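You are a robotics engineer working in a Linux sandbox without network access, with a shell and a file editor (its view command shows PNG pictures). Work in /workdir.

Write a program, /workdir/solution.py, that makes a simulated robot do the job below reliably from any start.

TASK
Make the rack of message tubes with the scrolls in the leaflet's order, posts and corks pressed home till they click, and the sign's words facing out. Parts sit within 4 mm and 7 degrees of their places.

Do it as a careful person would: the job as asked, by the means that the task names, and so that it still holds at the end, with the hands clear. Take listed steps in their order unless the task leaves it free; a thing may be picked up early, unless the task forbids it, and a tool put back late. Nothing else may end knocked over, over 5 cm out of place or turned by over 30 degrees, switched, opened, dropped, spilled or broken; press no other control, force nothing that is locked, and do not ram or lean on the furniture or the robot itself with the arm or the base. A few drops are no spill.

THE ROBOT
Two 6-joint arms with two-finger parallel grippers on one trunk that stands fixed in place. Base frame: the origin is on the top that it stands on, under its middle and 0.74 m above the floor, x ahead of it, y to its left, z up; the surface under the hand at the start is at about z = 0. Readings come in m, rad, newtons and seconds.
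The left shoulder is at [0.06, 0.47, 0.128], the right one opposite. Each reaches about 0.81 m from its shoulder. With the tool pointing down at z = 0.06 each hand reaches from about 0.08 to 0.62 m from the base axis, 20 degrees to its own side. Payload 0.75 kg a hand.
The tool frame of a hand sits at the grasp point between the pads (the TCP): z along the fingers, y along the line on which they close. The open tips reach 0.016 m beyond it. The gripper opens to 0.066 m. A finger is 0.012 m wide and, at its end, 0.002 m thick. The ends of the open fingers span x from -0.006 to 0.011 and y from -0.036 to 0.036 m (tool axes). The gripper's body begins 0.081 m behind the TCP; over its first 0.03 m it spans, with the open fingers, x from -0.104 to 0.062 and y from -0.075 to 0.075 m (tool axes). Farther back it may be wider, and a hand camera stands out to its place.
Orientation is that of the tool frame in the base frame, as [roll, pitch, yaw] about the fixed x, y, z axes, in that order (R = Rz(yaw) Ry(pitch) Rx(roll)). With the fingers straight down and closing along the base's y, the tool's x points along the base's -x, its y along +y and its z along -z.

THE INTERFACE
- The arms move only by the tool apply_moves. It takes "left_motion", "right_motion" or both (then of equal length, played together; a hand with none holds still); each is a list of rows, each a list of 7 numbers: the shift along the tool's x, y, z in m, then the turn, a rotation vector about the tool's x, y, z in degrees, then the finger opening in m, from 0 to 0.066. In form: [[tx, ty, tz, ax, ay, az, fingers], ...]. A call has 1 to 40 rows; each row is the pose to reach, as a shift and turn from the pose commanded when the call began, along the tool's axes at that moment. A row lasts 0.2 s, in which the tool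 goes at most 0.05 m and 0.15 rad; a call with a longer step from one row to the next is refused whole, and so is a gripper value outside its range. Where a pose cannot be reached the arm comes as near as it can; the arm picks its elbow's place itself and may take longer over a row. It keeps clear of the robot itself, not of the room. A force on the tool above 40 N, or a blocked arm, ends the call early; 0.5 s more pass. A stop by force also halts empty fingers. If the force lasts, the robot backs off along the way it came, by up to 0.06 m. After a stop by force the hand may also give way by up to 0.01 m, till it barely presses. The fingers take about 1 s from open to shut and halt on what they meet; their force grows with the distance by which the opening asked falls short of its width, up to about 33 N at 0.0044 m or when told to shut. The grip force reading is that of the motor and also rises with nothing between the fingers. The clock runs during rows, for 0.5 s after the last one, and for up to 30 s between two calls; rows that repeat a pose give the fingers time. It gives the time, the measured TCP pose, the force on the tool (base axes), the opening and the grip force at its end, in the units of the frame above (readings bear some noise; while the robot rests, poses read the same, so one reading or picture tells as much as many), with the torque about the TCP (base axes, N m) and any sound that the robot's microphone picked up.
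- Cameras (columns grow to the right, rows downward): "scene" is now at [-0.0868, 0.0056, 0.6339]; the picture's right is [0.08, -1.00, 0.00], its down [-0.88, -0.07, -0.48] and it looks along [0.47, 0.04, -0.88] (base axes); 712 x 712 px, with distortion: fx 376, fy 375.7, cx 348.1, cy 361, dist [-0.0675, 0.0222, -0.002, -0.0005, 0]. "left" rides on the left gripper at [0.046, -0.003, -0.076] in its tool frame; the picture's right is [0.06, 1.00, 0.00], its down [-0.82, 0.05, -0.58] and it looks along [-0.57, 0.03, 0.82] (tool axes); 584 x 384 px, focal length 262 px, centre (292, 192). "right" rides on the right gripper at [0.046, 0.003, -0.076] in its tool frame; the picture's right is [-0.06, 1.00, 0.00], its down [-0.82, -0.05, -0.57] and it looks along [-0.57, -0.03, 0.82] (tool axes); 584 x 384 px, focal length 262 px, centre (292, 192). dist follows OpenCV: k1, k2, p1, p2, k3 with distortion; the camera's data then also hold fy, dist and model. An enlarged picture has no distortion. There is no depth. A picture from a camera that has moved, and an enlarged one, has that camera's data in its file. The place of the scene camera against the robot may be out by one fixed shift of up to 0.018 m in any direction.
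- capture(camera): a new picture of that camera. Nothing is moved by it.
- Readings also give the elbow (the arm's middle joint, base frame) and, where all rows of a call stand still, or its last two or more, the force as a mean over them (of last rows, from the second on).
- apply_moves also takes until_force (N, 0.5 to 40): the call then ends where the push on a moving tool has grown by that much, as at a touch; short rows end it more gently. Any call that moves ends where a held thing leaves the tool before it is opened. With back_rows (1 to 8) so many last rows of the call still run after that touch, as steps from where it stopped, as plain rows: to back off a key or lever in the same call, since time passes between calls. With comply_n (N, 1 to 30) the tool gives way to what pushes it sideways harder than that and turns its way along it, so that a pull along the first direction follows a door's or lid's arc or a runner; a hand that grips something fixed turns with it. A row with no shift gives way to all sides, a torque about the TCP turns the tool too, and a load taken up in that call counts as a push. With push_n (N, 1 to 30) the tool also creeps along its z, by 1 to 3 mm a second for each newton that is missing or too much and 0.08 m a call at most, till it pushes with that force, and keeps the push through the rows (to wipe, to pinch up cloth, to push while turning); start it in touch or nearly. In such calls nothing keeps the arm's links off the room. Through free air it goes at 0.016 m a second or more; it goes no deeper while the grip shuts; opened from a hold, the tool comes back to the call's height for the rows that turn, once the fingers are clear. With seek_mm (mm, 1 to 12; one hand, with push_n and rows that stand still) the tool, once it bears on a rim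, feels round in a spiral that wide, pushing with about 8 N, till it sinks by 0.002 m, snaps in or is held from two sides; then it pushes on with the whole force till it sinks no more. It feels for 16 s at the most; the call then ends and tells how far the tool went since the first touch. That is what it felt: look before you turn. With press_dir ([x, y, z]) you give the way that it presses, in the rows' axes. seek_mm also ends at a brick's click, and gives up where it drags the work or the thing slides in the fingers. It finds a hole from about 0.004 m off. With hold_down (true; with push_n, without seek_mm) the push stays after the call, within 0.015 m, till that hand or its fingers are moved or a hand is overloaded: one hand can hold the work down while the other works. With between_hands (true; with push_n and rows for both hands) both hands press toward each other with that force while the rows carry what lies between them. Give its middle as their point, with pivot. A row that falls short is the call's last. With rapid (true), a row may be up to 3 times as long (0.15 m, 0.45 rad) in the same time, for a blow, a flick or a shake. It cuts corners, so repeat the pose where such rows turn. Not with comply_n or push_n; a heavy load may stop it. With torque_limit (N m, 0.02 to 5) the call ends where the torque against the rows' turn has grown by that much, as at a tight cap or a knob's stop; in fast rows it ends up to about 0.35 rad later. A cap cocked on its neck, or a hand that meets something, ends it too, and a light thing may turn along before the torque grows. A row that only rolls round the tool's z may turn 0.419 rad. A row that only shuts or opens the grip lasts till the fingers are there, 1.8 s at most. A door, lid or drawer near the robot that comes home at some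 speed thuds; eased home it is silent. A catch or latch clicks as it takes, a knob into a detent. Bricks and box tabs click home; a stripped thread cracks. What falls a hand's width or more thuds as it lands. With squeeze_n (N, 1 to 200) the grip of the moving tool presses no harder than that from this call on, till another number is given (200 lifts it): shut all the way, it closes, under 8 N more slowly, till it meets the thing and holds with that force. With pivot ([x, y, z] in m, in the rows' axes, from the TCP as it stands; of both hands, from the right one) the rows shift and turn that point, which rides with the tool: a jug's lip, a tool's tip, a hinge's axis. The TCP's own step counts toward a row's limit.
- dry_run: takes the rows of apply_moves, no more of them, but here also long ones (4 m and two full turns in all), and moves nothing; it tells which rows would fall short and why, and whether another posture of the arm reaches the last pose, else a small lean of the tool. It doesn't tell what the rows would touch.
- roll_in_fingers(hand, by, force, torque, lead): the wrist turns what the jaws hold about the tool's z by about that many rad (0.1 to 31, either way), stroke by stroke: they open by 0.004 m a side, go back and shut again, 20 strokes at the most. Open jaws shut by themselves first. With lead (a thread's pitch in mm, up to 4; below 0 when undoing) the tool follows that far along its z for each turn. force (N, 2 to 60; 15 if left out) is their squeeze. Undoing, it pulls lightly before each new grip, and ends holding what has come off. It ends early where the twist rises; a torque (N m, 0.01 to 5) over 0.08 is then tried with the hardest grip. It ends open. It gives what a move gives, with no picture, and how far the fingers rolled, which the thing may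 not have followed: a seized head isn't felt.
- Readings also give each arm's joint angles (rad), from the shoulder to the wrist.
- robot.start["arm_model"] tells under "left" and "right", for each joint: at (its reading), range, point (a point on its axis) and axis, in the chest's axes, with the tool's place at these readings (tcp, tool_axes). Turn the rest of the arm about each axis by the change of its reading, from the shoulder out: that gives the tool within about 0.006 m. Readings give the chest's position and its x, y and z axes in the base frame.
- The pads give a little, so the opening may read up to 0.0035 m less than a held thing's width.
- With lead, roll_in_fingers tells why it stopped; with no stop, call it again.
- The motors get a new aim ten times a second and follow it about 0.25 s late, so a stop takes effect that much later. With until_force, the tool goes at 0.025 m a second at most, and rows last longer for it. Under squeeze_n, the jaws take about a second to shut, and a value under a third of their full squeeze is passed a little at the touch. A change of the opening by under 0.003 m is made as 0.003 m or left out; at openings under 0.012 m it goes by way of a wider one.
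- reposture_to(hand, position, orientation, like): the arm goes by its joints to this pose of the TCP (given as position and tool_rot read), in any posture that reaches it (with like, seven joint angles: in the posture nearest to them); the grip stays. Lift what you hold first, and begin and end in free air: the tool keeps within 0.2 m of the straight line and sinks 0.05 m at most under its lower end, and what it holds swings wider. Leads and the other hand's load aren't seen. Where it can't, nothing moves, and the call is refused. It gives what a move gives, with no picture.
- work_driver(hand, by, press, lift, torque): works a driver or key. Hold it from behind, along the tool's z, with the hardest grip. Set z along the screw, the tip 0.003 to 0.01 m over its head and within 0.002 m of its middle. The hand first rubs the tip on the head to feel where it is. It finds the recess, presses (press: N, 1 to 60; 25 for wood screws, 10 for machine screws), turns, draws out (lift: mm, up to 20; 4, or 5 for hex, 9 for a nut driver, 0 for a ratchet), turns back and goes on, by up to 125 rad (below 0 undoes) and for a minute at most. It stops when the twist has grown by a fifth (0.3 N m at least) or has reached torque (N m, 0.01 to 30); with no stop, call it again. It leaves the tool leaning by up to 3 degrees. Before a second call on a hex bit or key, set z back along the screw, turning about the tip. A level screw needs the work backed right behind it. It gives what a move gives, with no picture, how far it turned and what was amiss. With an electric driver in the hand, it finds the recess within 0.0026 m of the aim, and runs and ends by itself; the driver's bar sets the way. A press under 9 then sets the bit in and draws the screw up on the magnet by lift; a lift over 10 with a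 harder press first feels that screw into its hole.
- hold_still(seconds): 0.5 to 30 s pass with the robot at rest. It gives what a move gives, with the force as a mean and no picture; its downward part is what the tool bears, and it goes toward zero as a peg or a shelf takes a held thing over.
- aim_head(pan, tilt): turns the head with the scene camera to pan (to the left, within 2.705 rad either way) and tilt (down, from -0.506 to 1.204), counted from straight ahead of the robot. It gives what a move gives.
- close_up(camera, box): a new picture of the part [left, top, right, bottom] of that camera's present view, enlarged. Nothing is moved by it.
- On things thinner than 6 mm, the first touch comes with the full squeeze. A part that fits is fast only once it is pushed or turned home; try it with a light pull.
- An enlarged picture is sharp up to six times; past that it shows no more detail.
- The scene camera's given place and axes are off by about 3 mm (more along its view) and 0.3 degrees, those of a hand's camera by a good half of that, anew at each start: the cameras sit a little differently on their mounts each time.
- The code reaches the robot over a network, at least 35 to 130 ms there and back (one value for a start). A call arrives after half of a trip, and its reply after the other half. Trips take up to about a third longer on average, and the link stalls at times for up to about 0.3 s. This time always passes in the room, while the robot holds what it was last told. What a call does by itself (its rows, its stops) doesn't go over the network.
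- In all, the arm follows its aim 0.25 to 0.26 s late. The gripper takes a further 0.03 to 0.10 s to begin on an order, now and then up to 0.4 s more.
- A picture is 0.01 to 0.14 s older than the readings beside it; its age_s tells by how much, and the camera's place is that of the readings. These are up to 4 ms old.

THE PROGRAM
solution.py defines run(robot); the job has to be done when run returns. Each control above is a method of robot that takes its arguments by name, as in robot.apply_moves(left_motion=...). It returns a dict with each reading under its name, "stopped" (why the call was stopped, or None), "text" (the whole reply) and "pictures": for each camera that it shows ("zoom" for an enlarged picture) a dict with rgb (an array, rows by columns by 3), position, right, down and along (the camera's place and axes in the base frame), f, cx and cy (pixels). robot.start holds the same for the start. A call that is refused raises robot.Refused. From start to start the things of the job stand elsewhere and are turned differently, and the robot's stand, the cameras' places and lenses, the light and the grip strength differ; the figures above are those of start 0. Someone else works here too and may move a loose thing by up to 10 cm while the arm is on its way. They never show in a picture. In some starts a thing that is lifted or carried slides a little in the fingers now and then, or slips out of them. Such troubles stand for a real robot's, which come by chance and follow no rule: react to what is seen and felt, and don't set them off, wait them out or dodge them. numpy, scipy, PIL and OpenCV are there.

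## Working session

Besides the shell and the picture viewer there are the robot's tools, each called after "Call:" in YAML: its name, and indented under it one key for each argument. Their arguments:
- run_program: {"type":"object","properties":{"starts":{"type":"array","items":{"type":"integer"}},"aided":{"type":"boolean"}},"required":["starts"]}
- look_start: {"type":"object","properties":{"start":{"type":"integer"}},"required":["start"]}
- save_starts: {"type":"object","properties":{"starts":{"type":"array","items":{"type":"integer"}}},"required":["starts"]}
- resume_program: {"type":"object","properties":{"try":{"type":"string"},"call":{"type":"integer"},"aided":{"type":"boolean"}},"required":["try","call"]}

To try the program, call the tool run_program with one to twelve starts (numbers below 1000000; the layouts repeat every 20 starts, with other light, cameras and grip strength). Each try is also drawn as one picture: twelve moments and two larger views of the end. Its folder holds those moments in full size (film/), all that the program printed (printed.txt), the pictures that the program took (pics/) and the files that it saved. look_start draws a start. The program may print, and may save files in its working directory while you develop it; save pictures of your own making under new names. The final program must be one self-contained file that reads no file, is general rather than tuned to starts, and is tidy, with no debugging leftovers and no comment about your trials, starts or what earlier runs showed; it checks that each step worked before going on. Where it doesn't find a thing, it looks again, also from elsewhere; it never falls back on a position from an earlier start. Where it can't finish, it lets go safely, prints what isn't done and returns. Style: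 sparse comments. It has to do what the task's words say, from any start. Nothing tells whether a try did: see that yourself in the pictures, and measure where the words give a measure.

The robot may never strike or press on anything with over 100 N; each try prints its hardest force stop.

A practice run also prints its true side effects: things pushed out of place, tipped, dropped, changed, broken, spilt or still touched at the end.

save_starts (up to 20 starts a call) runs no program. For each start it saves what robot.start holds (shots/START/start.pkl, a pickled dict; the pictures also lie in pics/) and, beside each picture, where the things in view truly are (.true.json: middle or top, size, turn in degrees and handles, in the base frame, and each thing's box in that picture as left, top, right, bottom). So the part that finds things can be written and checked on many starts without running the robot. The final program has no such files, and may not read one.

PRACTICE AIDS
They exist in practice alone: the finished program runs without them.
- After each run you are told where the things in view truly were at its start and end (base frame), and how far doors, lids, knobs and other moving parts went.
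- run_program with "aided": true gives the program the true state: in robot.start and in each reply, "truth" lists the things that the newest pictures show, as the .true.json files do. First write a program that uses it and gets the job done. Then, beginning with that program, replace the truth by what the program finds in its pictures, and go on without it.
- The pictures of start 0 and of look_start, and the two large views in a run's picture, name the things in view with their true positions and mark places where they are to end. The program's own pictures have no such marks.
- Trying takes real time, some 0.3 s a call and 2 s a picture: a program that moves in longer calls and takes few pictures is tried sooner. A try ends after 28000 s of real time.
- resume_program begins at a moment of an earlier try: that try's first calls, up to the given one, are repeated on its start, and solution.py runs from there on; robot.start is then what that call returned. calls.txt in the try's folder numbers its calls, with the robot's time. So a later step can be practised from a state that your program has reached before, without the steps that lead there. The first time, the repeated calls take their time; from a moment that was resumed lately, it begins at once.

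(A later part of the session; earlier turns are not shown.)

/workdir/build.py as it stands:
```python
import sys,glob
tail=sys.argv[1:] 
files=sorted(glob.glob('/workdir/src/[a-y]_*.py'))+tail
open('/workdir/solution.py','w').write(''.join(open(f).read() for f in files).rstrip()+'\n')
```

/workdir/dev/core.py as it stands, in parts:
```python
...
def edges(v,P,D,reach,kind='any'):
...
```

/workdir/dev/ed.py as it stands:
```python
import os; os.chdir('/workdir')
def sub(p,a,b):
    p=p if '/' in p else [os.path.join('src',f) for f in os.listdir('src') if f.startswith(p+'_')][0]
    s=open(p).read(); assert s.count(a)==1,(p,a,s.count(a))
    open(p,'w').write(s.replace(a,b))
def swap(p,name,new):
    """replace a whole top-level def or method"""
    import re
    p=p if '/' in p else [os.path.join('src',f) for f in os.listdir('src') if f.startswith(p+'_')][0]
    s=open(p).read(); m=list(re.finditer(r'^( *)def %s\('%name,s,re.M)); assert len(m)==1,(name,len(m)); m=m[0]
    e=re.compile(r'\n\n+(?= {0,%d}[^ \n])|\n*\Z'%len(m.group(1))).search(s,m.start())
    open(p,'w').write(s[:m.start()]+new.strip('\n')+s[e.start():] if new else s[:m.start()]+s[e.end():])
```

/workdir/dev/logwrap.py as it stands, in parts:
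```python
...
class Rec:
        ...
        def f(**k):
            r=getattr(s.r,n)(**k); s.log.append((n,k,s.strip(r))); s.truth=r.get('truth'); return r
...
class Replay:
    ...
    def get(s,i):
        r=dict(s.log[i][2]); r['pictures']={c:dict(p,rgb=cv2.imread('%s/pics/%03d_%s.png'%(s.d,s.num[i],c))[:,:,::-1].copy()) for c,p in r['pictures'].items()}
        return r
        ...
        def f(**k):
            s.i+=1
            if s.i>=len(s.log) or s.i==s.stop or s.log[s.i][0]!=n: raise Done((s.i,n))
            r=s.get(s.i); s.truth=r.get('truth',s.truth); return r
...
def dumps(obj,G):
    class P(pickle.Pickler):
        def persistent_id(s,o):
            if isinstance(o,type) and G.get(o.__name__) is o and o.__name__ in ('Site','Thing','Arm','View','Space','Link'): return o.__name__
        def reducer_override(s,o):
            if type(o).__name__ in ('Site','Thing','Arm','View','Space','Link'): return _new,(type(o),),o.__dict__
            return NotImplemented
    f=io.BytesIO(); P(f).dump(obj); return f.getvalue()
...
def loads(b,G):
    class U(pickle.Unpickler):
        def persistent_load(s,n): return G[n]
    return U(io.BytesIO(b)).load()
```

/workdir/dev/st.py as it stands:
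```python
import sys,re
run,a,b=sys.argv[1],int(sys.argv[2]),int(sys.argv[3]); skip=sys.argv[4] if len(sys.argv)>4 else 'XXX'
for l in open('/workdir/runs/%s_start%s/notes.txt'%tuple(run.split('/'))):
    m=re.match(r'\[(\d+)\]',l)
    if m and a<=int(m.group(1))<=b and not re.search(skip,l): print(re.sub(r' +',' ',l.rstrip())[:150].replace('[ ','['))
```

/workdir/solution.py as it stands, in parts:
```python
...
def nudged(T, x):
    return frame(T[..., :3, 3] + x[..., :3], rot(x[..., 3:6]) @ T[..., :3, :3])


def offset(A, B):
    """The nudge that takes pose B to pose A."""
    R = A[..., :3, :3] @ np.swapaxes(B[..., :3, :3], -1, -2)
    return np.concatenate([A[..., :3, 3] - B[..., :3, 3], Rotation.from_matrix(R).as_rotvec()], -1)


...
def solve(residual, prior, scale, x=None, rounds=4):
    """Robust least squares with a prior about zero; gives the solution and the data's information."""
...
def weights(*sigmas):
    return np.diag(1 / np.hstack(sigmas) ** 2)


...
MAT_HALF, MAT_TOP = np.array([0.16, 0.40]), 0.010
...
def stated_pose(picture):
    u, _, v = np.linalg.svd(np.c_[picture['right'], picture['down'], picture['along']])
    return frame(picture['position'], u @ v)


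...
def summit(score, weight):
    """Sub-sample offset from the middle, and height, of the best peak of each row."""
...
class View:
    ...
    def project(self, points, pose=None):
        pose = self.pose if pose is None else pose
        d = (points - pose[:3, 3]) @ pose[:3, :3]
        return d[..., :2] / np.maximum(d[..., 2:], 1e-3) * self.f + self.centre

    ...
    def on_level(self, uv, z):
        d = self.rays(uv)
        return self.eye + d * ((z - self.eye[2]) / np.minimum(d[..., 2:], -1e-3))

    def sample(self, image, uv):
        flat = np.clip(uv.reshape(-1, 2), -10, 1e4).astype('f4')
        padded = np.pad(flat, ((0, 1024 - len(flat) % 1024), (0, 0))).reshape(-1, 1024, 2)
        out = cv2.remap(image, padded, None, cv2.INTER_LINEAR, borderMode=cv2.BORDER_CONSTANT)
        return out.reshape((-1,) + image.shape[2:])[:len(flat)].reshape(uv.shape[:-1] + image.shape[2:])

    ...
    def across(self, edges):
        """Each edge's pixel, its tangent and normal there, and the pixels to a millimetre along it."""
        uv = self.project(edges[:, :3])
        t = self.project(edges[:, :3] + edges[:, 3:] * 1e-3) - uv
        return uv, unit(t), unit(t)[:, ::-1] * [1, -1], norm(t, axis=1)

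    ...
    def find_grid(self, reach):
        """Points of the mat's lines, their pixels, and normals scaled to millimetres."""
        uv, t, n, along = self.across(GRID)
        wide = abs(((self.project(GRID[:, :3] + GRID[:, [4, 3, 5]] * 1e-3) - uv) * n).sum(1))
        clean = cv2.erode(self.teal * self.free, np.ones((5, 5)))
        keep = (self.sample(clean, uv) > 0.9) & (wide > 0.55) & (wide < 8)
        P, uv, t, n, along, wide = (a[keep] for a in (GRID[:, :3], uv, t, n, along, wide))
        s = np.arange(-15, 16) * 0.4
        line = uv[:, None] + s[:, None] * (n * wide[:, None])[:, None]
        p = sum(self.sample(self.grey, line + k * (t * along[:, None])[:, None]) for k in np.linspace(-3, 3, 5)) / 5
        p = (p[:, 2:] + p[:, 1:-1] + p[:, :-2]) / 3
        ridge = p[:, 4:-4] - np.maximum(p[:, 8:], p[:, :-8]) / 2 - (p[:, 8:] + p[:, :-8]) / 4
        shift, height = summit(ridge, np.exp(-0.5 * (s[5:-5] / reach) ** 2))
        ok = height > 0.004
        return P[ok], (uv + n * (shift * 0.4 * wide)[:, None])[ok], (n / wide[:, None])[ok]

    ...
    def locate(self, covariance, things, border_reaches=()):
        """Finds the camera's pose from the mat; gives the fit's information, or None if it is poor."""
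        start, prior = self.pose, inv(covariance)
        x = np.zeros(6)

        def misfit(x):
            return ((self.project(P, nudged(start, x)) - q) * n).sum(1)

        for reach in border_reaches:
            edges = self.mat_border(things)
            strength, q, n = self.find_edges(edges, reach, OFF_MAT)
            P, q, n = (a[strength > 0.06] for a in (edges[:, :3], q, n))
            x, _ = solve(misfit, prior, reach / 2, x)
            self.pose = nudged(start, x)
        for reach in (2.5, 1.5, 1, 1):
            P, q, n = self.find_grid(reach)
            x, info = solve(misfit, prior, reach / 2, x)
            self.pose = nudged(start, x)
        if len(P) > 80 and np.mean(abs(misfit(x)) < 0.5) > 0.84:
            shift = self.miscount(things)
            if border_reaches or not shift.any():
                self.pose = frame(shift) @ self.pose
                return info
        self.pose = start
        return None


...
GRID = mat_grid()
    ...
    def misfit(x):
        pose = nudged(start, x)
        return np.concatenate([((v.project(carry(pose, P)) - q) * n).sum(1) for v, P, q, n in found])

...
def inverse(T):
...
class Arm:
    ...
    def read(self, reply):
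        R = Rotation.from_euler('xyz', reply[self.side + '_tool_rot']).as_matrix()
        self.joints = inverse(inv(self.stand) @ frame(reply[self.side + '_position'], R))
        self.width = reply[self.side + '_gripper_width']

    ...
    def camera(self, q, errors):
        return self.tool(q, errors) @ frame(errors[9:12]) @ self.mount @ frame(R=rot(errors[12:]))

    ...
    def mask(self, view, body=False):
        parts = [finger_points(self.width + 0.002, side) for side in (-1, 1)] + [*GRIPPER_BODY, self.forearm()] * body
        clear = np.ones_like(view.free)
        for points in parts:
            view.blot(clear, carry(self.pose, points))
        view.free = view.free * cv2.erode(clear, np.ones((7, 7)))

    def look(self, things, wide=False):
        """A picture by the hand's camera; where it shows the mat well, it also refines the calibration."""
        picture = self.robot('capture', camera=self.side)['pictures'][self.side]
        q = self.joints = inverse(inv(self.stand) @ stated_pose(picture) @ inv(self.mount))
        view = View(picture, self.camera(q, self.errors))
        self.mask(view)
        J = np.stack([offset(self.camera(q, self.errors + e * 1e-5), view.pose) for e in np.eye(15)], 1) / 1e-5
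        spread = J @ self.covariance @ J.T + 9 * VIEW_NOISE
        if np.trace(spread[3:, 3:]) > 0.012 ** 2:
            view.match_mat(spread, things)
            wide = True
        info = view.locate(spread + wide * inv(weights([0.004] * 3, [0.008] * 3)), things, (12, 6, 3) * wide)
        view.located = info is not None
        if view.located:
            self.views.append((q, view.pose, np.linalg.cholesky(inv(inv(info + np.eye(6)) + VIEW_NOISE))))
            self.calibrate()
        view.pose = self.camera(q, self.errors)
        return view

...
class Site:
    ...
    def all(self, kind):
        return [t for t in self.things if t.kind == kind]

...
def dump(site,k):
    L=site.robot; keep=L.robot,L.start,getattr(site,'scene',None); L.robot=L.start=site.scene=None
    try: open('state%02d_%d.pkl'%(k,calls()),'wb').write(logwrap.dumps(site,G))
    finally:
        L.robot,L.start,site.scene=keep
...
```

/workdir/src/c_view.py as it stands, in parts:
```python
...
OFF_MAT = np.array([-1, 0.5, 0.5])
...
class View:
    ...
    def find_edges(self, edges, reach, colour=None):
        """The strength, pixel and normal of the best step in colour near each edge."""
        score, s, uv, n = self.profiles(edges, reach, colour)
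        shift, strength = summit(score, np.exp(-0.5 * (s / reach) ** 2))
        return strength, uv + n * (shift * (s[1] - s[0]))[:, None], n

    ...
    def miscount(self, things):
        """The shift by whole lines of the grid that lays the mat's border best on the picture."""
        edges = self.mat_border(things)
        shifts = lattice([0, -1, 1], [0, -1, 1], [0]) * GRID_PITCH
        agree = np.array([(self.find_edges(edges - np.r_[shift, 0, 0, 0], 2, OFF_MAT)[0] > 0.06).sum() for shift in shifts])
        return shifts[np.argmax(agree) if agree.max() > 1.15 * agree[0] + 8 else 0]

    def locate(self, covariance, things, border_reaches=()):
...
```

```bash
cd /workdir; export OMP_NUM_THREADS=1 OPENBLAS_NUM_THREADS=1; cat > dev/c2.py <<'EOF'
# collects hand views with well calibrated poses
import sys; sys.path.insert(0,'/workdir/dev')
exec(open('/workdir/solution.py').read())
import glob
out=[]
for run in sys.argv[1:]:
    d='/workdir/runs/%s_start%s'%tuple(run.split('/')); ROBOT=logwrap.Replay(d)
    fs=sorted(glob.glob(d+'/state*')); last=logwrap.loads(open(fs[-1],'rb').read(),G)
    ns=[int(f[:-4].split('_')[-1]) for f in fs]
    looks=[i for i,l in enumerate(ROBOT.log) if l[0]=='capture' and l[1]['camera']!='scene']
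    for i in looks[:10]+looks[10::4]:
        k=max(1,np.searchsorted(ns,i)-1); s=logwrap.loads(open(fs[k],'rb').read(),G)
        side=ROBOT.log[i][1]['camera']; arm=last.arms[side=='right']
        arm.read([e[2] for e in ROBOT.log[:i+1] if 'left_position' in e[2]][-1])
        pic=ROBOT.get(i)['pictures'][side]; q=arm.joints=inverse(inv(arm.stand)@stated_pose(pic)@inv(arm.mount))
        v=View(pic,arm.camera(q,arm.errors)); arm.mask(v)
        out.append((run,i,pic,v.pose,v.free.astype('u1'),[t for t in s.things]))
open('/workdir/dev/looks.pkl','wb').write(logwrap.dumps(out,G)); print(len(out))
EOF
python3 dev/c2.py 027/55 027/49 024/43 024/40 027/53 024/42
cat > dev/c3.py <<'EOF'
import sys; sys.path.insert(0,'/workdir/dev')
exec(open('/workdir/solution.py').read())
L=logwrap.loads(open('/workdir/dev/looks.pkl','rb').read(),G)
rng=np.random.default_rng(0); rows=[]
def grid(self, reach):
        uv, t, n, along = self.across(GRID)
        wide = abs(((self.project(GRID[:, :3] + GRID[:, [4, 3, 5]] * 1e-3) - uv) * n).sum(1))
        clean = cv2.erode(self.teal * self.free, np.ones((5, 5)))
        keep = (self.sample(clean, uv) > 0.9) & (wide > 0.55) & (wide < 8)
        P, uv, t, n, along, wide = (a[keep] for a in (GRID, uv, t, n, along, wide))
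        s = np.arange(-15, 16) * 0.4
        line = uv[:, None] + s[:, None] * (n * wide[:, None])[:, None]
        p = sum(self.sample(self.grey, line + k * (t * along[:, None])[:, None]) for k in np.linspace(-3, 3, 5)) / 5
        p = (p[:, 2:] + p[:, 1:-1] + p[:, :-2]) / 3
        ridge = p[:, 4:-4] - np.maximum(p[:, 8:], p[:, :-8]) / 2 - (p[:, 8:] + p[:, :-8]) / 4
        shift, height = summit(ridge, np.exp(-0.5 * (s[5:-5] / reach) ** 2))
        ok = height > 0.004
        return P[ok,3]>0.5, shift[ok]*.4, height[ok]
for run,i,pic,pose,free,things in L:
    v=View(pic,pose); v.free=free.astype('f4')
    for k in range(5):
        x=rng.normal(size=6)*np.r_[[.003]*3,[.008]*3]*(k>0); start=nudged(pose,x); v.pose=start; x=np.zeros(6)
        prior=weights([0.004]*3,[0.008]*3) if k!=1 else weights([0.001]*3,[0.003]*3)
        for reach in (2.5,1.5,1,1):
            P,q,n=v.find_grid(reach); f=lambda x:((v.project(P,nudged(start,x))-q)*n).sum(1)
            x,info=solve(f,prior,reach/2,x); v.pose=nudged(start,x)
        if len(P)<80: continue
        old=np.mean(abs(f(x))<.5)
        if k==0: ref=v.pose
        e=(v.on_level(v.project(P,ref),MAT_TOP)-P)[:,:2]; e=e-np.round(np.median(e,0)/.01)*.01
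        err=np.sqrt((e**2).sum(1).mean())*1e3
        st=[]
        for reach in (1,2.5):
            d,m,h=grid(v,reach); ok=abs(m)<.5; h=np.minimum(h,np.percentile(h,75))
            st+=[min(ok[d==b].mean() for b in (0,1)),min((ok*h)[d==b].sum()/h[d==b].sum() for b in (0,1))]
        rows.append((run,i,k,len(P),err,old,*st))
pickle.dump(rows,open('/tmp/rows.pkl','wb'))
np.set_printoptions(precision=2)
R=np.array([r[2:] for r in rows])
for name,m in (('k0',R[:,0]==0),('good',(R[:,0]>0)&(R[:,2]<.4)),('mid',(R[:,2]>.4)&(R[:,2]<1)),('bad',R[:,2]>1)):
    print(name,m.sum()); print(np.percentile(R[m,3:],[0,2,10,50,90,98,100],axis=0).T)
EOF
time python3 dev/c3.py
```

```text
182
k0 182
[[0.72 0.77 0.83 0.91 0.97 0.99 0.99]
 [0.59 0.66 0.74 0.87 0.97 0.98 0.99]
 [0.55 0.69 0.79 0.9  0.97 0.98 0.99]
 [0.59 0.65 0.73 0.86 0.95 0.98 0.99]
 [0.55 0.68 0.77 0.88 0.95 0.97 0.98]]
good 426
[[0.68 0.77 0.82 0.91 0.97 0.98 0.99]
 [0.57 0.64 0.75 0.86 0.96 0.98 0.98]
 [0.53 0.67 0.78 0.89 0.96 0.98 0.99]
 [0.57 0.64 0.73 0.86 0.95 0.97 0.98]
 [0.53 0.66 0.76 0.88 0.95 0.97 0.98]]
mid 17
[[0.72 0.72 0.74 0.82 0.9  0.95 0.97]
 [0.49 0.54 0.63 0.73 0.88 0.93 0.93]
 [0.54 0.55 0.65 0.79 0.93 0.96 0.97]
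 [0.48 0.53 0.63 0.71 0.85 0.92 0.93]
 [0.52 0.54 0.63 0.78 0.9  0.95 0.97]]
bad 281
[[0.15 0.21 0.28 0.57 0.87 0.91 0.94]
 [0.01 0.09 0.16 0.3  0.46 0.63 0.84]
 [0.01 0.03 0.1  0.25 0.45 0.67 0.94]
 [0.01 0.05 0.12 0.28 0.45 0.61 0.84]
 [0.   0.02 0.08 0.24 0.42 0.65 0.9 ]]
real	0m24.779s
user	0m24.189s
sys	0m0.215s
```

```bash
cd /workdir; export OMP_NUM_THREADS=1 OPENBLAS_NUM_THREADS=1; cat > /tmp/e1.py <<'EOF'
exec(open('/workdir/dev/ed.py').read())
sub('c','''        """Points of the mat's lines, their pixels, and normals scaled to millimetres."""''','''        """Edges on the mat's lines, their pixels, and normals scaled to millimetres."""''')
sub('c','(a[keep] for a in (GRID[:, :3], uv, t, n, along, wide))','(a[keep] for a in (GRID, uv, t, n, along, wide))')
sub('c','return ((self.project(P, nudged(start, x)) - q) * n).sum(1)','return ((self.project(P[:, :3], nudged(start, x)) - q) * n).sum(1)')
sub('c','for a in (edges[:, :3], q, n))','for a in (edges, q, n))')
sub('c','''        if len(P) > 80 and np.mean(abs(misfit(x)) < 0.5) > 0.84:
''','''        # The lines of both directions have to agree.
        if len(P) > 80 and ((abs(misfit(x)) < 0.5) @ P[:, 3:5] > 0.62 * P[:, 3:5].sum(0) + 3).all():
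''')
sub('e','''        info = view.locate(spread + wide * inv(weights([0.004] * 3, [0.008] * 3)), things, (12, 6, 3) * wide)
''','''        info = None if wide else view.locate(spread, things)
        if info is None:
            info = view.locate(spread + inv(weights([0.004] * 3, [0.008] * 3)), things, (12, 6, 3))
''')
EOF
python3 /tmp/e1.py; python3 build.py dev/devtail.py; grep -n "find_grid" solution.py dev/*.py | grep -v "^dev/sol\|^dev/c"; cat > dev/c4.py <<'EOF'
import sys; sys.path.insert(0,'/workdir/dev')
exec(open('/workdir/solution.py').read())
import collections
L=logwrap.loads(open('/workdir/dev/looks.pkl','rb').read(),G)
rng=np.random.default_rng(0); C=collections.Counter()
for run,i,pic,pose,free,things in L:
    v=View(pic,pose); v.free=free.astype('f4')
    for k,sg in enumerate((0,.001,.004,.004)):
        x=rng.normal(size=6)*np.r_[sg,sg,sg/3,[sg]*3]; v.pose=nudged(pose,x); spread=inv(weights([.0007+sg/2]*3,[.002+sg/2]*3))
        info=v.locate(spread,things); how='narrow'
        if info is None: info=v.locate(spread+inv(weights([0.004]*3,[0.008]*3)),things,(12,6,3)); how='wide'
        e=norm(offset(v.pose,pose)[:3])*1e3
        res='none' if info is None else 'ok' if e<2.5 else 'WRONG'
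        C[sg,how,res]+=1
        if res=='WRONG': print(run,i,sg,how,offset(v.pose,pose)*1e3)
for k in sorted(C): print(k,C[k])
EOF
time python3 dev/c4.py
```

```text
solution.py:405:    def find_grid(self, reach):
solution.py:486:            P, q, n = self.find_grid(reach)
027/55 18 0.004 narrow [-0.8 -9.9 -0.3 -0.4 -2.5  0.3]
027/55 263 0.004 wide [ 0.   9.3 -0.4  3.3 -1.  -0.6]
027/55 394 0.004 narrow [ -0.7 -10.   -0.1  -0.2  -3.8   0.5]
027/55 552 0.004 narrow [-0.1  9.9  0.1  0.4 -0.5 -0. ]
027/55 698 0.004 narrow [  0.1 -10.    0.1   0.1  -0.4   0. ]
027/55 776 0.004 narrow [-0.3 10.5  0.1 -1.1 -0.2  0.7]
027/49 271 0.004 narrow [-0.4 -9.6 -0.3 -1.7 -1.9 -0.1]
024/43 366 0.004 wide [ 0.2 10.1 -0.1 -0.3  1.2 -0.1]
024/40 18 0.004 narrow [ -0.1 -10.2  -0.4   0.9   0.1  -0.8]
024/40 18 0.004 narrow [-0.1  9.5 -0.1  2.4  0.5 -0.8]
024/40 34 0.004 narrow [-0.4 10.1 -0.4  0.8 -0.7 -0.1]
024/40 274 0.004 narrow [ 0.3  0.4  3.   1.8 -4.2  0.8]
024/40 274 0.004 wide [1.3 0.2 3.3 3.3 2.8 0.5]
024/40 339 0.004 narrow [-1.  -9.8  0.4 -2.5 -2.7 -0.6]
027/53 44 0.004 wide [ 0.1 -9.6  0.   1.4 -0.2  0.4]
027/53 457 0.004 narrow [ -0.1 -10.2   0.    0.5  -0.6   0. ]
027/53 530 0.004 narrow [  0.  -10.1   0.3   0.1  -0.4  -0.3]
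027/53 530 0.004 narrow [ 0.1  9.8  0.3  0.4 -0.2 -0.1]
024/42 34 0.004 narrow [-0.3 10.1 -0.4 -0.8 -1.3 -0.4]
024/42 645 0.004 narrow [-0.6 -9.6  0.4 -1.5 -2.2 -0.6]
(0, 'narrow', 'ok') 178
(0, 'wide', 'none') 3
(0, 'wide', 'ok') 1
(0.001, 'narrow', 'ok') 177
(0.001, 'wide', 'none') 3
(0.001, 'wide', 'ok') 2
(0.004, 'narrow', 'WRONG') 16
(0.004, 'narrow', 'ok') 138
(0.004, 'wide', 'WRONG') 4
(0.004, 'wide', 'none') 14
(0.004, 'wide', 'ok') 192
real	1m3.696s
user	1m2.464s
sys	0m0.230s
```

```bash
cd /workdir; export OMP_NUM_THREADS=1 OPENBLAS_NUM_THREADS=1; cat > /tmp/e1.py <<'EOF'
exec(open('/workdir/dev/ed.py').read())
sub('c','''        agree = np.array([(self.find_edges(edges - np.r_[shift, 0, 0, 0], 2, OFF_MAT)[0] > 0.06).sum() for shift in shifts])
        return shifts[np.argmax(agree) if agree.max() > 1.15 * agree[0] + 8 else 0]
''','''        agree = np.array([self.find_edges(edges - np.r_[shift, 0, 0, 0], 2, OFF_MAT)[0] > 0.06 for shift in shifts])
        gain = (agree > agree[0]).sum(1) - 2 * (agree < agree[0]).sum(1)
        return shifts[gain.argmax() if gain.max() > 5 else 0]
''')
EOF
python3 /tmp/e1.py; python3 build.py dev/devtail.py; time python3 dev/c4.py
```

```text
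027/55 263 0.004 wide [ 0.   9.3 -0.4  3.3 -1.  -0.6]
027/55 552 0.004 narrow [-0.1  9.9  0.1  0.4 -0.5 -0. ]
027/55 776 0.004 narrow [-0.3 10.5  0.1 -1.1 -0.2  0.7]
027/49 271 0.004 narrow [-0.4 -9.6 -0.3 -1.7 -1.9 -0.1]
024/43 366 0.004 wide [ 0.2 10.1 -0.1 -0.3  1.2 -0.1]
024/40 274 0.004 narrow [ 0.3  0.4  3.   1.8 -4.2  0.8]
024/40 274 0.004 wide [1.3 0.2 3.3 3.3 2.8 0.5]
027/53 44 0.004 wide [ 0.1 -9.6  0.   1.4 -0.2  0.4]
027/53 457 0.004 narrow [ -0.1 -10.2   0.    0.5  -0.6   0. ]
027/53 530 0.004 narrow [  0.  -10.1   0.3   0.1  -0.4  -0.3]
027/53 530 0.004 narrow [ 0.1  9.8  0.3  0.4 -0.2 -0.1]
(0, 'narrow', 'ok') 178
(0, 'wide', 'none') 3
(0, 'wide', 'ok') 1
(0.001, 'narrow', 'ok') 177
(0.001, 'wide', 'none') 3
(0.001, 'wide', 'ok') 2
(0.004, 'narrow', 'WRONG') 7
(0.004, 'narrow', 'ok') 138
(0.004, 'wide', 'WRONG') 4
(0.004, 'wide', 'none') 14
(0.004, 'wide', 'ok') 201
real	0m59.878s
user	0m59.327s
sys	0m0.324s
```

```bash
cd /workdir; export OMP_NUM_THREADS=1 OPENBLAS_NUM_THREADS=1; python3 dev/st.py 027/49 300 520 'peck' | cut -c1-130 | sed -n '/STEP 10/,/STEP 11/p' | grep -v "fit tube r5\|fit cork\|block" | head -75;  python3 dev/st.py 027/54 0 800 'peck' | grep -B6 -A3 SETBACK | cut -c1-130
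```

```text
[332] STEP 10 scroll 0.08
[332] PLAN scroll cost 2.11 right from [71.8 -306.8 46.4] up 1.0 pitch 42 goal cpu 0.1
[336] fit scroll r7 [-0.2 -2.3 1.2 57.5 10. 0.2] 0.744 unlocated
[339] sink 1 [0.3 -0. -0.2 -0.5 0.9 -3.3] push -0.6 snap
[340] grip 0 11.7
[345] fit scroll r4 [0.1 0.9 0.6 2.9 -19.6 0. ] 0.594 unlocated
[345] fit scroll r12 [-0.9 -1.3 0.6 29.5 -24.1 0.5] 0.663 unlocated
[345] fit base r5 [0. 0.1 -0.1 -0.3 -1.4 -0.2] 0.624 unlocated
[345] fit tube r4 [0.1 -1.1 0.1 2. -2.4 0. ] 0.461 unlocated
[345] ENTER scroll right tilt 42
[350] sink 2 [-0.5 3.7 9.4 19.5 -12.5 6.2] push 4.2 snap
[353] sink 2 [-2.7 -0.5 -0.4 -1.7 2.6 6.7] push 0.2 snap
[353] ENTERED 1
[358] fit scroll r4 [0.2 -0.1 0.3 -1.1 -1.2 0. ] 0.382 unlocated
[358] fit scroll r12 [-3.1 -4.3 3.9 -140.4 101.6 -0.1] 0.648 unlocated
[358] fit base r5 [0.2 0.8 0.2 -1. 2.1 -2.7] 0.648 unlocated
[358] fit tube r4 [0. -0.9 -0. -5.6 -3.3 0. ] 0.446 unlocated
[358] ENTER scroll right tilt 39
[361] sink 0 [1. 0.8 11.5 20.7 -14.7 -0.3] push 3.5 snap
[361] ENTERED 0
[365] fit scroll r4 [0.2 -0.7 -0. -9.9 -6.7 0. ] 0.502 unlocated
[365] fit scroll r12 [0.6 0.9 -1.3 -89.8 46.9 -0.6] 0.601 unlocated
[365] fit base r5 [-0.1 -0.1 0.1 0.8 -0.3 1.5] 0.665 unlocated
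[365] fit tube r4 [-0.2 -0.5 -0. 1.6 -9.3 -0. ] 0.47 unlocated
[365] ENTER scroll right tilt 49
[369] sink 1 [-1.3 1.9 10.9 20.8 -14.8 4.1] push 5.6 snap
[370] sink 0 [1.6 -0.1 11. 18.3 -16.5 -2.1] push 3.9 snap
[370] ENTERED 0
[374] fit scroll r4 [-0.3 -0. 1.2 2.3 3.8 -0. ] 0.538 unlocated
[374] fit scroll r12 [-3.7 -4.7 0.1 -179.5 140.6 1.1] 0.796 unlocated
[374] fit base r5 [0.3 0.1 -0.1 0.3 -1.4 -0.7] 0.614 unlocated
[374] fit tube r4 [-0.1 -0.1 -0. -0. -1.9 -0. ] 0.381 unlocated
[374] ENTER scroll right tilt 55
[377] sink 0 [0.3 1.5 12.4 14.3 -9.6 -1.9] push 5.5 snap
[377] ENTERED 0
[377] SETBACK no room for the right hand with the scroll
[377] RECOVER
[415] fit base r5 [-0.1 -0.1 0.1 4.3 -8.8 2.6] 0.785
[415] fit sign r5 [0. -0. -0. -0.3 1. -0.8] 0.801
[415] SURVEY c[-2 302 20]:1.33 c[-40 256 20]:1.32 c[93 -74 20]:1.31 c[-47 -183 20]:1.29 c[4 -265 20]:1.26
[415] PLAN none scroll
[419] fit scroll r4 [-1. 0.1 0.3 1.6 1.2 4.4] 0.368
[419] fit scroll r12 [0.4 2. 4.8 74. -2.3 -12.2] 0.765
[423] sink 3 [-1.5 -0.6 1. -10.8 2.7 0.4] push 2.1 snap
[423] LETGO scroll [0. 0. -3.]
[425] grip 24 23.6
[426] PLAN scroll cost 1.76 right from [-131.5 -0.6 24.9] up 0.3 pitch 42 goal cpu 0.1
[430] fit scroll r7 [0.3 -0.2 -2.4 115.1 -3. -14. ] 0.786
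[433] sink 1 [0.2 -0.5 0.2 1.8 -2. -2.1] push 0.9 snap
[434] grip 0 10.4
[435] SETBACK stopped in row 4 (right hand): the held thing left the tool; the commanded pose is now the measured one
[435] RECOVER
[464] fit base r5 [-0.2 0. 0.4 -0.4 -4.9 0.3] 0.753
[464] fit sign r5 [0.1 -0.1 -0.1 1.5 0.2 3.3] 0.887
[464] fit scroll r4 [-0.7 0.1 1.4 32.9 2. 16.5] 0.96
[464] SURVEY c[-2 302 20]:1.33 c[-40 256 20]:1.32 c[93 -74 20]:1.31 c[-47 -183 20]:1.29 c[4 -265 20]:1.26 s[-135 0 21]:1.32
[464] PLAN scroll cost 3.4 right from [-134.7 0.2 20.5] up -0.0 pitch -55 goal cpu 0.1
[468] fit scroll r7 [2.1 -4.2 -1.2 -34.3 -2.2 -11.6] 0.866
[471] sink 1 [-0. -0.9 -0.8 -3. -1.6 -0.5] push -0.4 snap
[472] grip 0 11.7
[477] fit scroll r4 [-0.2 -0.4 -0.6 -7.7 -0.6 -0.1] 0.654 unlocated
[477] fit scroll r12 [0.6 0.7 -2.4 -10.6 6.6 -0.2] 0.704 unlocated
[477] fit base r5 [-0.2 -0. 0.2 0.4 -0.4 -2.7] 0.581 unlocated
[477] fit tube r4 [-0.4 -0.2 0. 2.7 -9.3 -0. ] 0.486 unlocated
[477] ENTER scroll right tilt 56
[481] sink 1 [-0.4 -0.9 -2.8 -4.6 3.3 -1.4] push -0.4 snap
[481] ENTERED 1
[482] LETGO scroll [-1.3 0.2 39.2]
[484] grip 24 23.6
[487] fit base r5 [-0. -0.1 0.2 0.4 -0.2 0.1] 0.374 unlocated
[487] fit base r16 [-0.1 0. 0.1 0.2 -0.1 0.1] 0.375 unlocated
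[487] fit scroll r8 [-0. 0.9 -1.2 -3.7 3.5 0. ] 0.585 unlocated
[487] INSPECT scroll 1 -1.19
[487] STEP 11 scroll 0.04
[82] grip 28 28.4
[83] STEP 2 post -0.11
[83] PLAN post cost 6.58 left from [-186.9 96. 8.6] up 0.0 pitch 52 goal cpu 1.7
[87] fit post r7 [0.3 0.8 -1.6 -43.6 10.1 1.6] 0.935 unlocated
[87] fit post r7 [0.3 0.8 -1.2 -44.6 10.4 0.7] 0.847 unlocated
[87] ENDS post up -0.0 0.0554 0.144
[87] SETBACK no room for the left hand with the post
[88] PLAN post cost 8.19 left from [-186.6 96.8 7. ] up -0.0 pitch 60 (array([-30., -180., 10.]), 1) cpu 1.0
[92] fit post r7 [-0. 0.3 -0. 29.6 -6.9 -2.2] 0.892 unlocated
[92] fit post r7 [-0. 0.4 -0. 50.8 -11.8 -1.1] 0.857 unlocated
--
[521] grip 35 35.1
[521] STEP 18 cork -0.04
[521] PLAN cork cost 3.06 left from [19.1 213.2 20. ] up 1.0 pitch 32 goal cpu 1.1
[526] fit cork r7 [-2.7 2.8 -0.2 0.1 -0.1 0. ] 0.281
[526] fit cork r7 [1.1 5.6 0.1 -0.1 -0.2 -0. ] 0.243
[526] ENDS cork up 1.0 0.73 0.137
[526] SETBACK the cork is not where it was
[526] RECOVER
[528] grip 43.1 42.9
[565] fit base r5 [-0.2 -0.2 0.3 3.6 -4.3 2.6] 0.821
```

```bash
cd /workdir; mv dev/resume.txt dev/resume.old; python3 build.py dev/devtail.py; cp solution.py dev/sol035.py
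```

```text
(no output)
```

Call:
run_program:
  starts: [68,71,72,76,77,69,75,70]
  aided: true

```text
start 68: the program ran to its end; ended at 940 s after 647 calls; force stops 0; side effects: none; picture: runs/035_start68/film.png
truly, at the start (base frame, m): rack top plate middle [0.27, 0.015, 0.021], turned -90.0 degrees; message tube middle [0.364, 0.299, 0.053], turned -152.0 degrees; pink message scroll middle [0.437, -0.292, 0.046], turned -90.0 degrees; message tube middle [0.492, 0.341, 0.053], turned -101.0 degrees; yellow message scroll middle [0.437, -0.151, 0.046], turned -90.0 degrees; message tube middle [0.382, 0.466, 0.012], turned -6.0 degrees; green message scroll middle [0.437, -0.339, 0.046], turned -90.0 degrees; message tube middle [0.487, 0.138, 0.053], turned 112.0 degrees; blue message scroll middle [0.437, -0.198, 0.046], turned -90.0 degrees; message tube middle [0.492, -0.129, 0.053], turned 9.0 degrees; purple message scroll middle [0.437, -0.245, 0.046], turned -90.0 degrees; rack sign middle [0.27, -0.225, 0.025], turned -90.0 degrees; rack post middle [0.311, 0.176, 0.019], turned 49.0 degrees; rack post middle [0.282, 0.368, 0.019], turned -82.0 degrees; cork stopper middle [0.503, 0.395, 0.021], turned 39.0 degrees; cork stopper middle [0.504, 0.246, 0.021], turned 19.0 degrees
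truly, at the end (base frame, m): rack top plate middle [0.388, 0.015, 0.069], turned -90.0 degrees; message tube middle [0.387, 0.016, 0.063], turned 178.0 degrees; pink message scroll middle [0.387, 0.096, 0.057], turned 61.0 degrees; message tube middle [0.387, -0.024, 0.063], turned -140.0 degrees; yellow message scroll middle [0.388, 0.055, 0.057], turned -58.0 degrees; message tube middle [0.387, 0.096, 0.063], turned -147.0 degrees; green message scroll middle [0.388, 0.015, 0.057], turned -46.0 degrees; message tube middle [0.387, 0.056, 0.063], turned 93.0 degrees; blue message scroll middle [0.388, -0.025, 0.057], turned -58.0 degrees; message tube middle [0.388, -0.064, 0.063], turned 19.0 degrees; purple message scroll middle [0.387, -0.065, 0.057], turned -82.0 degrees; rack sign middle [0.353, 0.015, 0.035], turned -90.0 degrees; rack post middle [0.386, 0.125, 0.051], turned -106.0 degrees; rack post middle [0.388, -0.095, 0.051], turned 123.0 degrees; cork stopper middle [0.387, 0.096, 0.107], turned -11.0 degrees; cork stopper middle [0.387, 0.056, 0.107], turned -10.0 degrees

start 71: the program ran to its end; ended at 1030 s after 755 calls; force stops 0; side effects: none; picture: runs/035_start71/film.png
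truly, at the start (base frame, m): rack top plate middle [0.27, -0.035, 0.021], turned -90.0 degrees; message tube middle [0.523, 0.303, 0.053], turned -154.0 degrees; pink message scroll middle [0.437, -0.342, 0.046], turned -90.0 degrees; message tube middle [0.369, 0.281, 0.053], turned 28.0 degrees; yellow message scroll middle [0.437, -0.201, 0.046], turned -90.0 degrees; message tube middle [0.517, 0.244, 0.053], turned -106.0 degrees; green message scroll middle [0.437, -0.389, 0.046], turned -90.0 degrees; message tube middle [0.493, -0.043, 0.053], turned -8.0 degrees; blue message scroll middle [0.437, -0.248, 0.046], turned -90.0 degrees; message tube middle [0.333, 0.154, 0.053], turned -38.0 degrees; purple message scroll middle [0.437, -0.295, 0.046], turned -90.0 degrees; rack sign middle [0.27, -0.275, 0.025], turned -90.0 degrees; rack post middle [0.216, -0.149, 0.019], turned 97.0 degrees; rack post middle [0.279, 0.13, 0.019], turned 19.0 degrees; cork stopper middle [0.454, 0.379, 0.011], turned -13.0 degrees; cork stopper middle [0.384, 0.218, 0.021], turned 81.0 degrees
truly, at the end (base frame, m): rack top plate middle [0.386, -0.04, 0.069], turned -89.0 degrees; message tube middle [0.384, 0.04, 0.063], turned 166.0 degrees; pink message scroll middle [0.383, 0.041, 0.057], turned -35.0 degrees; message tube middle [0.384, 0.0, 0.063], turned -2.0 degrees; yellow message scroll middle [0.385, 0.0, 0.057], turned -69.0 degrees; message tube middle [0.385, -0.08, 0.063], turned -146.0 degrees; green message scroll middle [0.384, -0.038, 0.057], turned -43.0 degrees; message tube middle [0.385, -0.121, 0.063], turned -8.0 degrees; blue message scroll middle [0.384, -0.08, 0.057], turned -93.0 degrees; message tube middle [0.384, -0.04, 0.063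], turned -48.0 degrees; purple message scroll middle [0.385, -0.12, 0.057], turned -80.0 degrees; rack sign middle [0.351, -0.041, 0.035], turned -89.0 degrees; rack post middle [0.384, 0.069, 0.051], turned -56.0 degrees; rack post middle [0.386, -0.151, 0.051], turned 118.0 degrees; cork stopper middle [0.384, 0.0, 0.107], turned 18.0 degrees; cork stopper middle [0.384, 0.04, 0.107], turned 43.0 degrees

start 72: the program ran to its end; ended at 868 s after 640 calls; force stops 0; side effects: none; picture: runs/035_start72/film.png
truly, at the start (base frame, m): rack top plate middle [0.27, 0.015, 0.021], turned -90.0 degrees; message tube middle [0.438, 0.274, 0.056], turned 101.0 degrees; pink message scroll middle [0.437, -0.292, 0.046], turned -90.0 degrees; message tube middle [0.523, 0.33, 0.053], turned 145.0 degrees; yellow message scroll middle [0.437, -0.151, 0.046], turned -90.0 degrees; message tube middle [0.339, 0.376, 0.053], turned -168.0 degrees; green message scroll middle [0.437, -0.339, 0.046], turned -90.0 degrees; message tube middle [0.495, 0.228, 0.053], turned -147.0 degrees; blue message scroll middle [0.437, -0.198, 0.046], turned -90.0 degrees; message tube middle [0.459, 0.123, 0.053], turned -70.0 degrees; purple message scroll middle [0.437, -0.245, 0.046], turned -90.0 degrees; rack sign middle [0.27, -0.225, 0.025], turned -90.0 degrees; rack post middle [0.29, 0.402, 0.019], turned 24.0 degrees; rack post middle [0.289, 0.361, 0.019], turned 34.0 degrees; cork stopper middle [0.486, 0.399, 0.021], turned 122.0 degrees; cork stopper middle [0.4, 0.43, 0.011], turned -146.0 degrees
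truly, at the end (base frame, m): rack top plate middle [0.388, 0.016, 0.069], turned -89.0 degrees; message tube middle [0.387, 0.016, 0.063], turned 71.0 degrees; pink message scroll middle [0.386, 0.094, 0.057], turned 76.0 degrees; message tube middle [0.387, 0.095, 0.063], turned 106.0 degrees; yellow message scroll middle [0.387, 0.055, 0.057], turned -59.0 degrees; message tube middle [0.386, 0.056, 0.063], turned 156.0 degrees; green message scroll middle [0.388, 0.016, 0.057], turned -54.0 degrees; message tube middle [0.388, -0.024, 0.063], turned -176.0 degrees; blue message scroll middle [0.388, -0.023, 0.057], turned -44.0 degrees; message tube middle [0.388, -0.064, 0.063], turned -91.0 degrees; purple message scroll middle [0.389, -0.064, 0.057], turned -79.0 degrees; rack sign middle [0.354, 0.015, 0.035], turned -89.0 degrees; rack post middle [0.387, 0.125, 0.051], turned -88.0 degrees; rack post middle [0.389, -0.095, 0.051], turned 70.0 degrees; cork stopper middle [0.387, 0.095, 0.107], turned 112.0 degrees; cork stopper middle [0.387, 0.016, 0.107], turned -156.0 degrees

start 76: the program ran to its end; ended at 1791 s after 1229 calls; force stops 0; side effects: none; picture: runs/035_start76/film.png
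truly, at the start (base frame, m): rack top plate middle [0.27, -0.035, 0.021], turned -90.0 degrees; message tube middle [0.399, 0.246, 0.053], turned -113.0 degrees; pink message scroll middle [0.437, -0.342, 0.046], turned -90.0 degrees; message tube middle [0.338, 0.271, 0.053], turned 38.0 degrees; yellow message scroll middle [0.437, -0.201, 0.046], turned -90.0 degrees; message tube middle [0.398, 0.427, 0.012], turned 163.0 degrees; green message scroll middle [0.437, -0.389, 0.046], turned -90.0 degrees; message tube middle [0.494, 0.092, 0.053], turned -140.0 degrees; blue message scroll middle [0.437, -0.248, 0.046], turned -90.0 degrees; message tube middle [0.437, 0.125, 0.056], turned -90.0 degrees; purple message scroll middle [0.437, -0.295, 0.046], turned -90.0 degrees; rack sign middle [0.27, -0.275, 0.025], turned -90.0 degrees; rack post middle [0.302, 0.136, 0.019], turned -46.0 degrees; rack post middle [0.168, 0.178, 0.009], turned 179.0 degrees; cork stopper middle [0.478, 0.375, 0.011], turned -115.0 degrees; cork stopper middle [0.371, 0.195, 0.021], turned 17.0 degrees
truly, at the end (base frame, m): rack top plate middle [0.379, -0.055, 0.069], turned -92.0 degrees; message tube middle [0.379, -0.016, 0.063], turned -134.0 degrees; pink message scroll middle [0.383, 0.024, 0.057], turned -41.0 degrees; message tube middle [0.378, -0.056, 0.063], turned 11.0 degrees; yellow message scroll middle [0.381, -0.017, 0.057], turned -42.0 degrees; message tube middle [0.381, 0.025, 0.063], turned 28.0 degrees; green message scroll middle [0.379, -0.058, 0.057], turned -72.0 degrees; message tube middle [0.377, -0.095, 0.063], turned -144.0 degrees; blue message scroll middle [0.378, -0.091, 0.057], turned -47.0 degrees; message tube middle [0.376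, -0.136, 0.063], turned -101.0 degrees; purple message scroll middle [0.375, -0.137, 0.057], turned -96.0 degrees; rack sign middle [0.27, -0.275, 0.025], turned -90.0 degrees; rack post middle [0.381, 0.054, 0.051], turned -97.0 degrees; rack post middle [0.375, -0.166, 0.051], turned 58.0 degrees; cork stopper middle [0.377, -0.095, 0.107], turned -49.0 degrees; cork stopper middle [0.381, 0.025, 0.107], turned 15.0 degrees
setback: the post can't be gripped as it is needed
setback: stopped in row 7 (right hand): the held thing left the tool; the commanded pose is now the measured one
setback: stopped in row 9 (left hand): the held thing left the tool; the commanded pose is now the measured one
setback: the base is not where it was
setback: the cork didn't go into its tube
setback: the cork didn't go into its tube
setback: the cork didn't go into its tube
setback: the cork didn't go into its tube
setback: the cork didn't go into its tube
not done: too many setbacks; still to mount: 1 x cork, 1 x sign

start 77: the program ran to its end; ended at 1016 s after 726 calls; force stops 0; side effects: none; picture: runs/035_start77/film.png
truly, at the start (base frame, m): rack top plate middle [0.27, 0.015, 0.021], turned -90.0 degrees; message tube middle [0.526, 0.468, 0.012], turned 176.0 degrees; pink message scroll middle [0.437, -0.292, 0.046], turned -90.0 degrees; message tube middle [0.434, 0.469, 0.012], turned 0.0 degrees; yellow message scroll middle [0.437, -0.151, 0.046], turned -90.0 degrees; message tube middle [0.344, 0.413, 0.053], turned -117.0 degrees; green message scroll middle [0.437, -0.339, 0.046], turned -90.0 degrees; message tube middle [0.399, 0.225, 0.053], turned -113.0 degrees; blue message scroll middle [0.437, -0.198, 0.046], turned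 -90.0 degrees; message tube middle [0.487, 0.146, 0.053], turned -147.0 degrees; purple message scroll middle [0.437, -0.245, 0.046], turned -90.0 degrees; rack sign middle [0.27, -0.225, 0.025], turned -90.0 degrees; rack post middle [0.187, 0.097, 0.013], turned 118.0 degrees; rack post middle [0.212, 0.297, 0.019], turned 161.0 degrees; cork stopper middle [0.385, 0.303, 0.021], turned 21.0 degrees; cork stopper middle [0.52, 0.294, 0.021], turned 70.0 degrees
truly, at the end (base frame, m): rack top plate middle [0.386, 0.011, 0.069], turned -91.0 degrees; message tube middle [0.386, 0.051, 0.063], turned -83.0 degrees; pink message scroll middle [0.385, 0.093, 0.057], turned -45.0 degrees; message tube middle [0.387, 0.092, 0.063], turned -107.0 degrees; yellow message scroll middle [0.385, 0.052, 0.057], turned -61.0 degrees; message tube middle [0.386, 0.012, 0.063], turned -159.0 degrees; green message scroll middle [0.386, 0.012, 0.057], turned -58.0 degrees; message tube middle [0.385, -0.028, 0.063], turned -136.0 degrees; blue message scroll middle [0.384, -0.028, 0.057], turned -45.0 degrees; message tube middle [0.384, -0.068, 0.063], turned -169.0 degrees; purple message scroll middle [0.384, -0.068, 0.057], turned -84.0 degrees; rack sign middle [0.351, 0.012, 0.035], turned -91.0 degrees; rack post middle [0.384, -0.098, 0.051], turned -162.0 degrees; rack post middle [0.387, 0.122, 0.051], turned 5.0 degrees; cork stopper middle [0.386, 0.051, 0.107], turned -20.0 degrees; cork stopper middle [0.387, 0.092, 0.107], turned 8.0 degrees
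setback: the cork is not where it was

start 69: the program ran to its end; ended at 1025 s after 751 calls; force stops 0; side effects: none; picture: runs/035_start69/film.png
truly, at the start (base frame, m): rack top plate middle [0.27, 0.015, 0.021], turned -90.0 degrees; message tube middle [0.577, 0.259, 0.012], turned -95.0 degrees; pink message scroll middle [0.437, -0.292, 0.046], turned -90.0 degrees; message tube middle [0.32, 0.429, 0.043], turned -52.0 degrees; yellow message scroll middle [0.437, -0.151, 0.046], turned -90.0 degrees; message tube middle [0.583, 0.329, 0.012], turned 90.0 degrees; green message scroll middle [0.437, -0.339, 0.046], turned -90.0 degrees; message tube middle [0.508, 0.199, 0.053], turned 150.0 degrees; blue message scroll middle [0.437, -0.198, 0.046], turned -90.0 degrees; message tube middle [0.398, 0.204, 0.053], turned 42.0 degrees; purple message scroll middle [0.437, -0.245, 0.046], turned -90.0 degrees; rack sign middle [0.27, -0.225, 0.025], turned -90.0 degrees; rack post middle [0.167, 0.254, 0.009], turned 170.0 degrees; rack post middle [0.257, 0.316, 0.019], turned 58.0 degrees; cork stopper middle [0.363, 0.317, 0.021], turned 38.0 degrees; cork stopper middle [0.325, 0.271, 0.021], turned 105.0 degrees
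truly, at the end (base frame, m): rack top plate middle [0.387, 0.013, 0.069], turned -90.0 degrees; message tube middle [0.387, 0.094, 0.063], turned 159.0 degrees; pink message scroll middle [0.389, 0.095, 0.057], turned -54.0 degrees; message tube middle [0.387, 0.013, 0.063], turned -101.0 degrees; yellow message scroll middle [0.39, 0.052, 0.057], turned -58.0 degrees; message tube middle [0.388, 0.053, 0.063], turned -41.0 degrees; green message scroll middle [0.39, 0.013, 0.057], turned -45.0 degrees; message tube middle [0.388, -0.027, 0.063], turned 120.0 degrees; blue message scroll middle [0.39, -0.027, 0.057], turned -47.0 degrees; message tube middle [0.389, -0.067, 0.063], turned 22.0 degrees; purple message scroll middle [0.388, -0.068, 0.057], turned -79.0 degrees; rack sign middle [0.354, 0.014, 0.035], turned -90.0 degrees; rack post middle [0.387, 0.124, 0.051], turned -103.0 degrees; rack post middle [0.388, -0.096, 0.051], turned 136.0 degrees; cork stopper middle [0.387, 0.094, 0.107], turned -1.0 degrees; cork stopper middle [0.388, 0.053, 0.107], turned 85.0 degrees
setback: the post is not where it was
setback: the tube can't be gripped as it is needed

start 75: the program ran to its end; ended at 992 s after 735 calls; force stops 0; side effects: none; picture: runs/035_start75/film.png
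truly, at the start (base frame, m): rack top plate middle [0.27, -0.035, 0.021], turned -90.0 degrees; message tube middle [0.491, 0.279, 0.053], turned 70.0 degrees; pink message scroll middle [0.437, -0.342, 0.046], turned -90.0 degrees; message tube middle [0.333, 0.416, 0.012], turned 0.0 degrees; yellow message scroll middle [0.437, -0.201, 0.046], turned -90.0 degrees; message tube middle [0.505, 0.419, 0.012], turned 178.0 degrees; green message scroll middle [0.437, -0.389, 0.046], turned -90.0 degrees; message tube middle [0.506, 0.08, 0.053], turned 3.0 degrees; blue message scroll middle [0.437, -0.248, 0.046], turned -90.0 degrees; message tube middle [0.346, 0.153, 0.053], turned 57.0 degrees; purple message scroll middle [0.437, -0.295, 0.046], turned -90.0 degrees; rack sign middle [0.27, -0.275, 0.025], turned -90.0 degrees; rack post middle [0.185, 0.257, 0.013], turned -137.0 degrees; rack post middle [0.206, 0.191, 0.019], turned 131.0 degrees; cork stopper middle [0.318, 0.27, 0.021], turned 149.0 degrees; cork stopper middle [0.51, 0.202, 0.021], turned 34.0 degrees
truly, at the end (base frame, m): rack top plate middle [0.388, -0.035, 0.069], turned -90.0 degrees; message tube middle [0.389, -0.076, 0.063], turned 19.0 degrees; pink message scroll middle [0.387, 0.046, 0.057], turned -39.0 degrees; message tube middle [0.388, 0.004, 0.063], turned -166.0 degrees; yellow message scroll middle [0.387, 0.006, 0.057], turned -60.0 degrees; message tube middle [0.388, 0.044, 0.063], turned 67.0 degrees; green message scroll middle [0.388, -0.036, 0.057], turned -42.0 degrees; message tube middle [0.389, -0.115, 0.063], turned -18.0 degrees; blue message scroll middle [0.389, -0.075, 0.057], turned -91.0 degrees; message tube middle [0.388, -0.036, 0.063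], turned 47.0 degrees; purple message scroll middle [0.388, -0.115, 0.057], turned -93.0 degrees; rack sign middle [0.354, -0.036, 0.035], turned -90.0 degrees; rack post middle [0.388, -0.146, 0.051], turned 47.0 degrees; rack post middle [0.387, 0.074, 0.051], turned -104.0 degrees; cork stopper middle [0.388, 0.044, 0.107], turned 140.0 degrees; cork stopper middle [0.388, 0.004, 0.107], turned 4.0 degrees
setback: the fingers met something above the post

start 70: the program ran to its end; ended at 847 s after 643 calls; force stops 0; side effects: none; picture: runs/035_start70/film.png
truly, at the start (base frame, m): rack top plate middle [0.27, 0.015, 0.021], turned -90.0 degrees; message tube middle [0.376, 0.286, 0.053], turned -69.0 degrees; pink message scroll middle [0.437, -0.292, 0.046], turned -90.0 degrees; message tube middle [0.362, 0.401, 0.053], turned 125.0 degrees; yellow message scroll middle [0.437, -0.151, 0.046], turned -90.0 degrees; message tube middle [0.501, 0.343, 0.053], turned 25.0 degrees; green message scroll middle [0.437, -0.339, 0.046], turned -90.0 degrees; message tube middle [0.473, 0.048, 0.053], turned 146.0 degrees; blue message scroll middle [0.437, -0.198, 0.046], turned -90.0 degrees; message tube middle [0.502, 0.216, 0.053], turned -172.0 degrees; purple message scroll middle [0.437, -0.245, 0.046], turned -90.0 degrees; rack sign middle [0.27, -0.225, 0.025], turned -90.0 degrees; rack post middle [0.213, 0.087, 0.019], turned -115.0 degrees; rack post middle [0.248, 0.194, 0.019], turned 115.0 degrees; cork stopper middle [0.487, 0.268, 0.021], turned -96.0 degrees; cork stopper middle [0.501, 0.407, 0.021], turned 124.0 degrees
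truly, at the end (base frame, m): rack top plate middle [0.389, 0.012, 0.069], turned -89.0 degrees; message tube middle [0.39, -0.028, 0.063], turned -98.0 degrees; pink message scroll middle [0.389, 0.091, 0.057], turned 60.0 degrees; message tube middle [0.388, 0.053, 0.063], turned 75.0 degrees; yellow message scroll middle [0.39, 0.052, 0.057], turned -60.0 degrees; message tube middle [0.388, 0.013, 0.063], turned -14.0 degrees; green message scroll middle [0.39, 0.011, 0.057], turned -42.0 degrees; message tube middle [0.388, 0.092, 0.063], turned 146.0 degrees; blue message scroll middle [0.39, -0.031, 0.057], turned -47.0 degrees; message tube middle [0.39, -0.068, 0.063], turned 158.0 degrees; purple message scroll middle [0.39, -0.068, 0.057], turned -90.0 degrees; rack sign middle [0.356, 0.012, 0.035], turned -89.0 degrees; rack post middle [0.39, -0.097, 0.051], turned 134.0 degrees; rack post middle [0.388, 0.123, 0.051], turned -33.0 degrees; cork stopper middle [0.388, 0.053, 0.107], turned -156.0 degrees; cork stopper middle [0.388, 0.092, 0.107], turned 94.0 degrees
```

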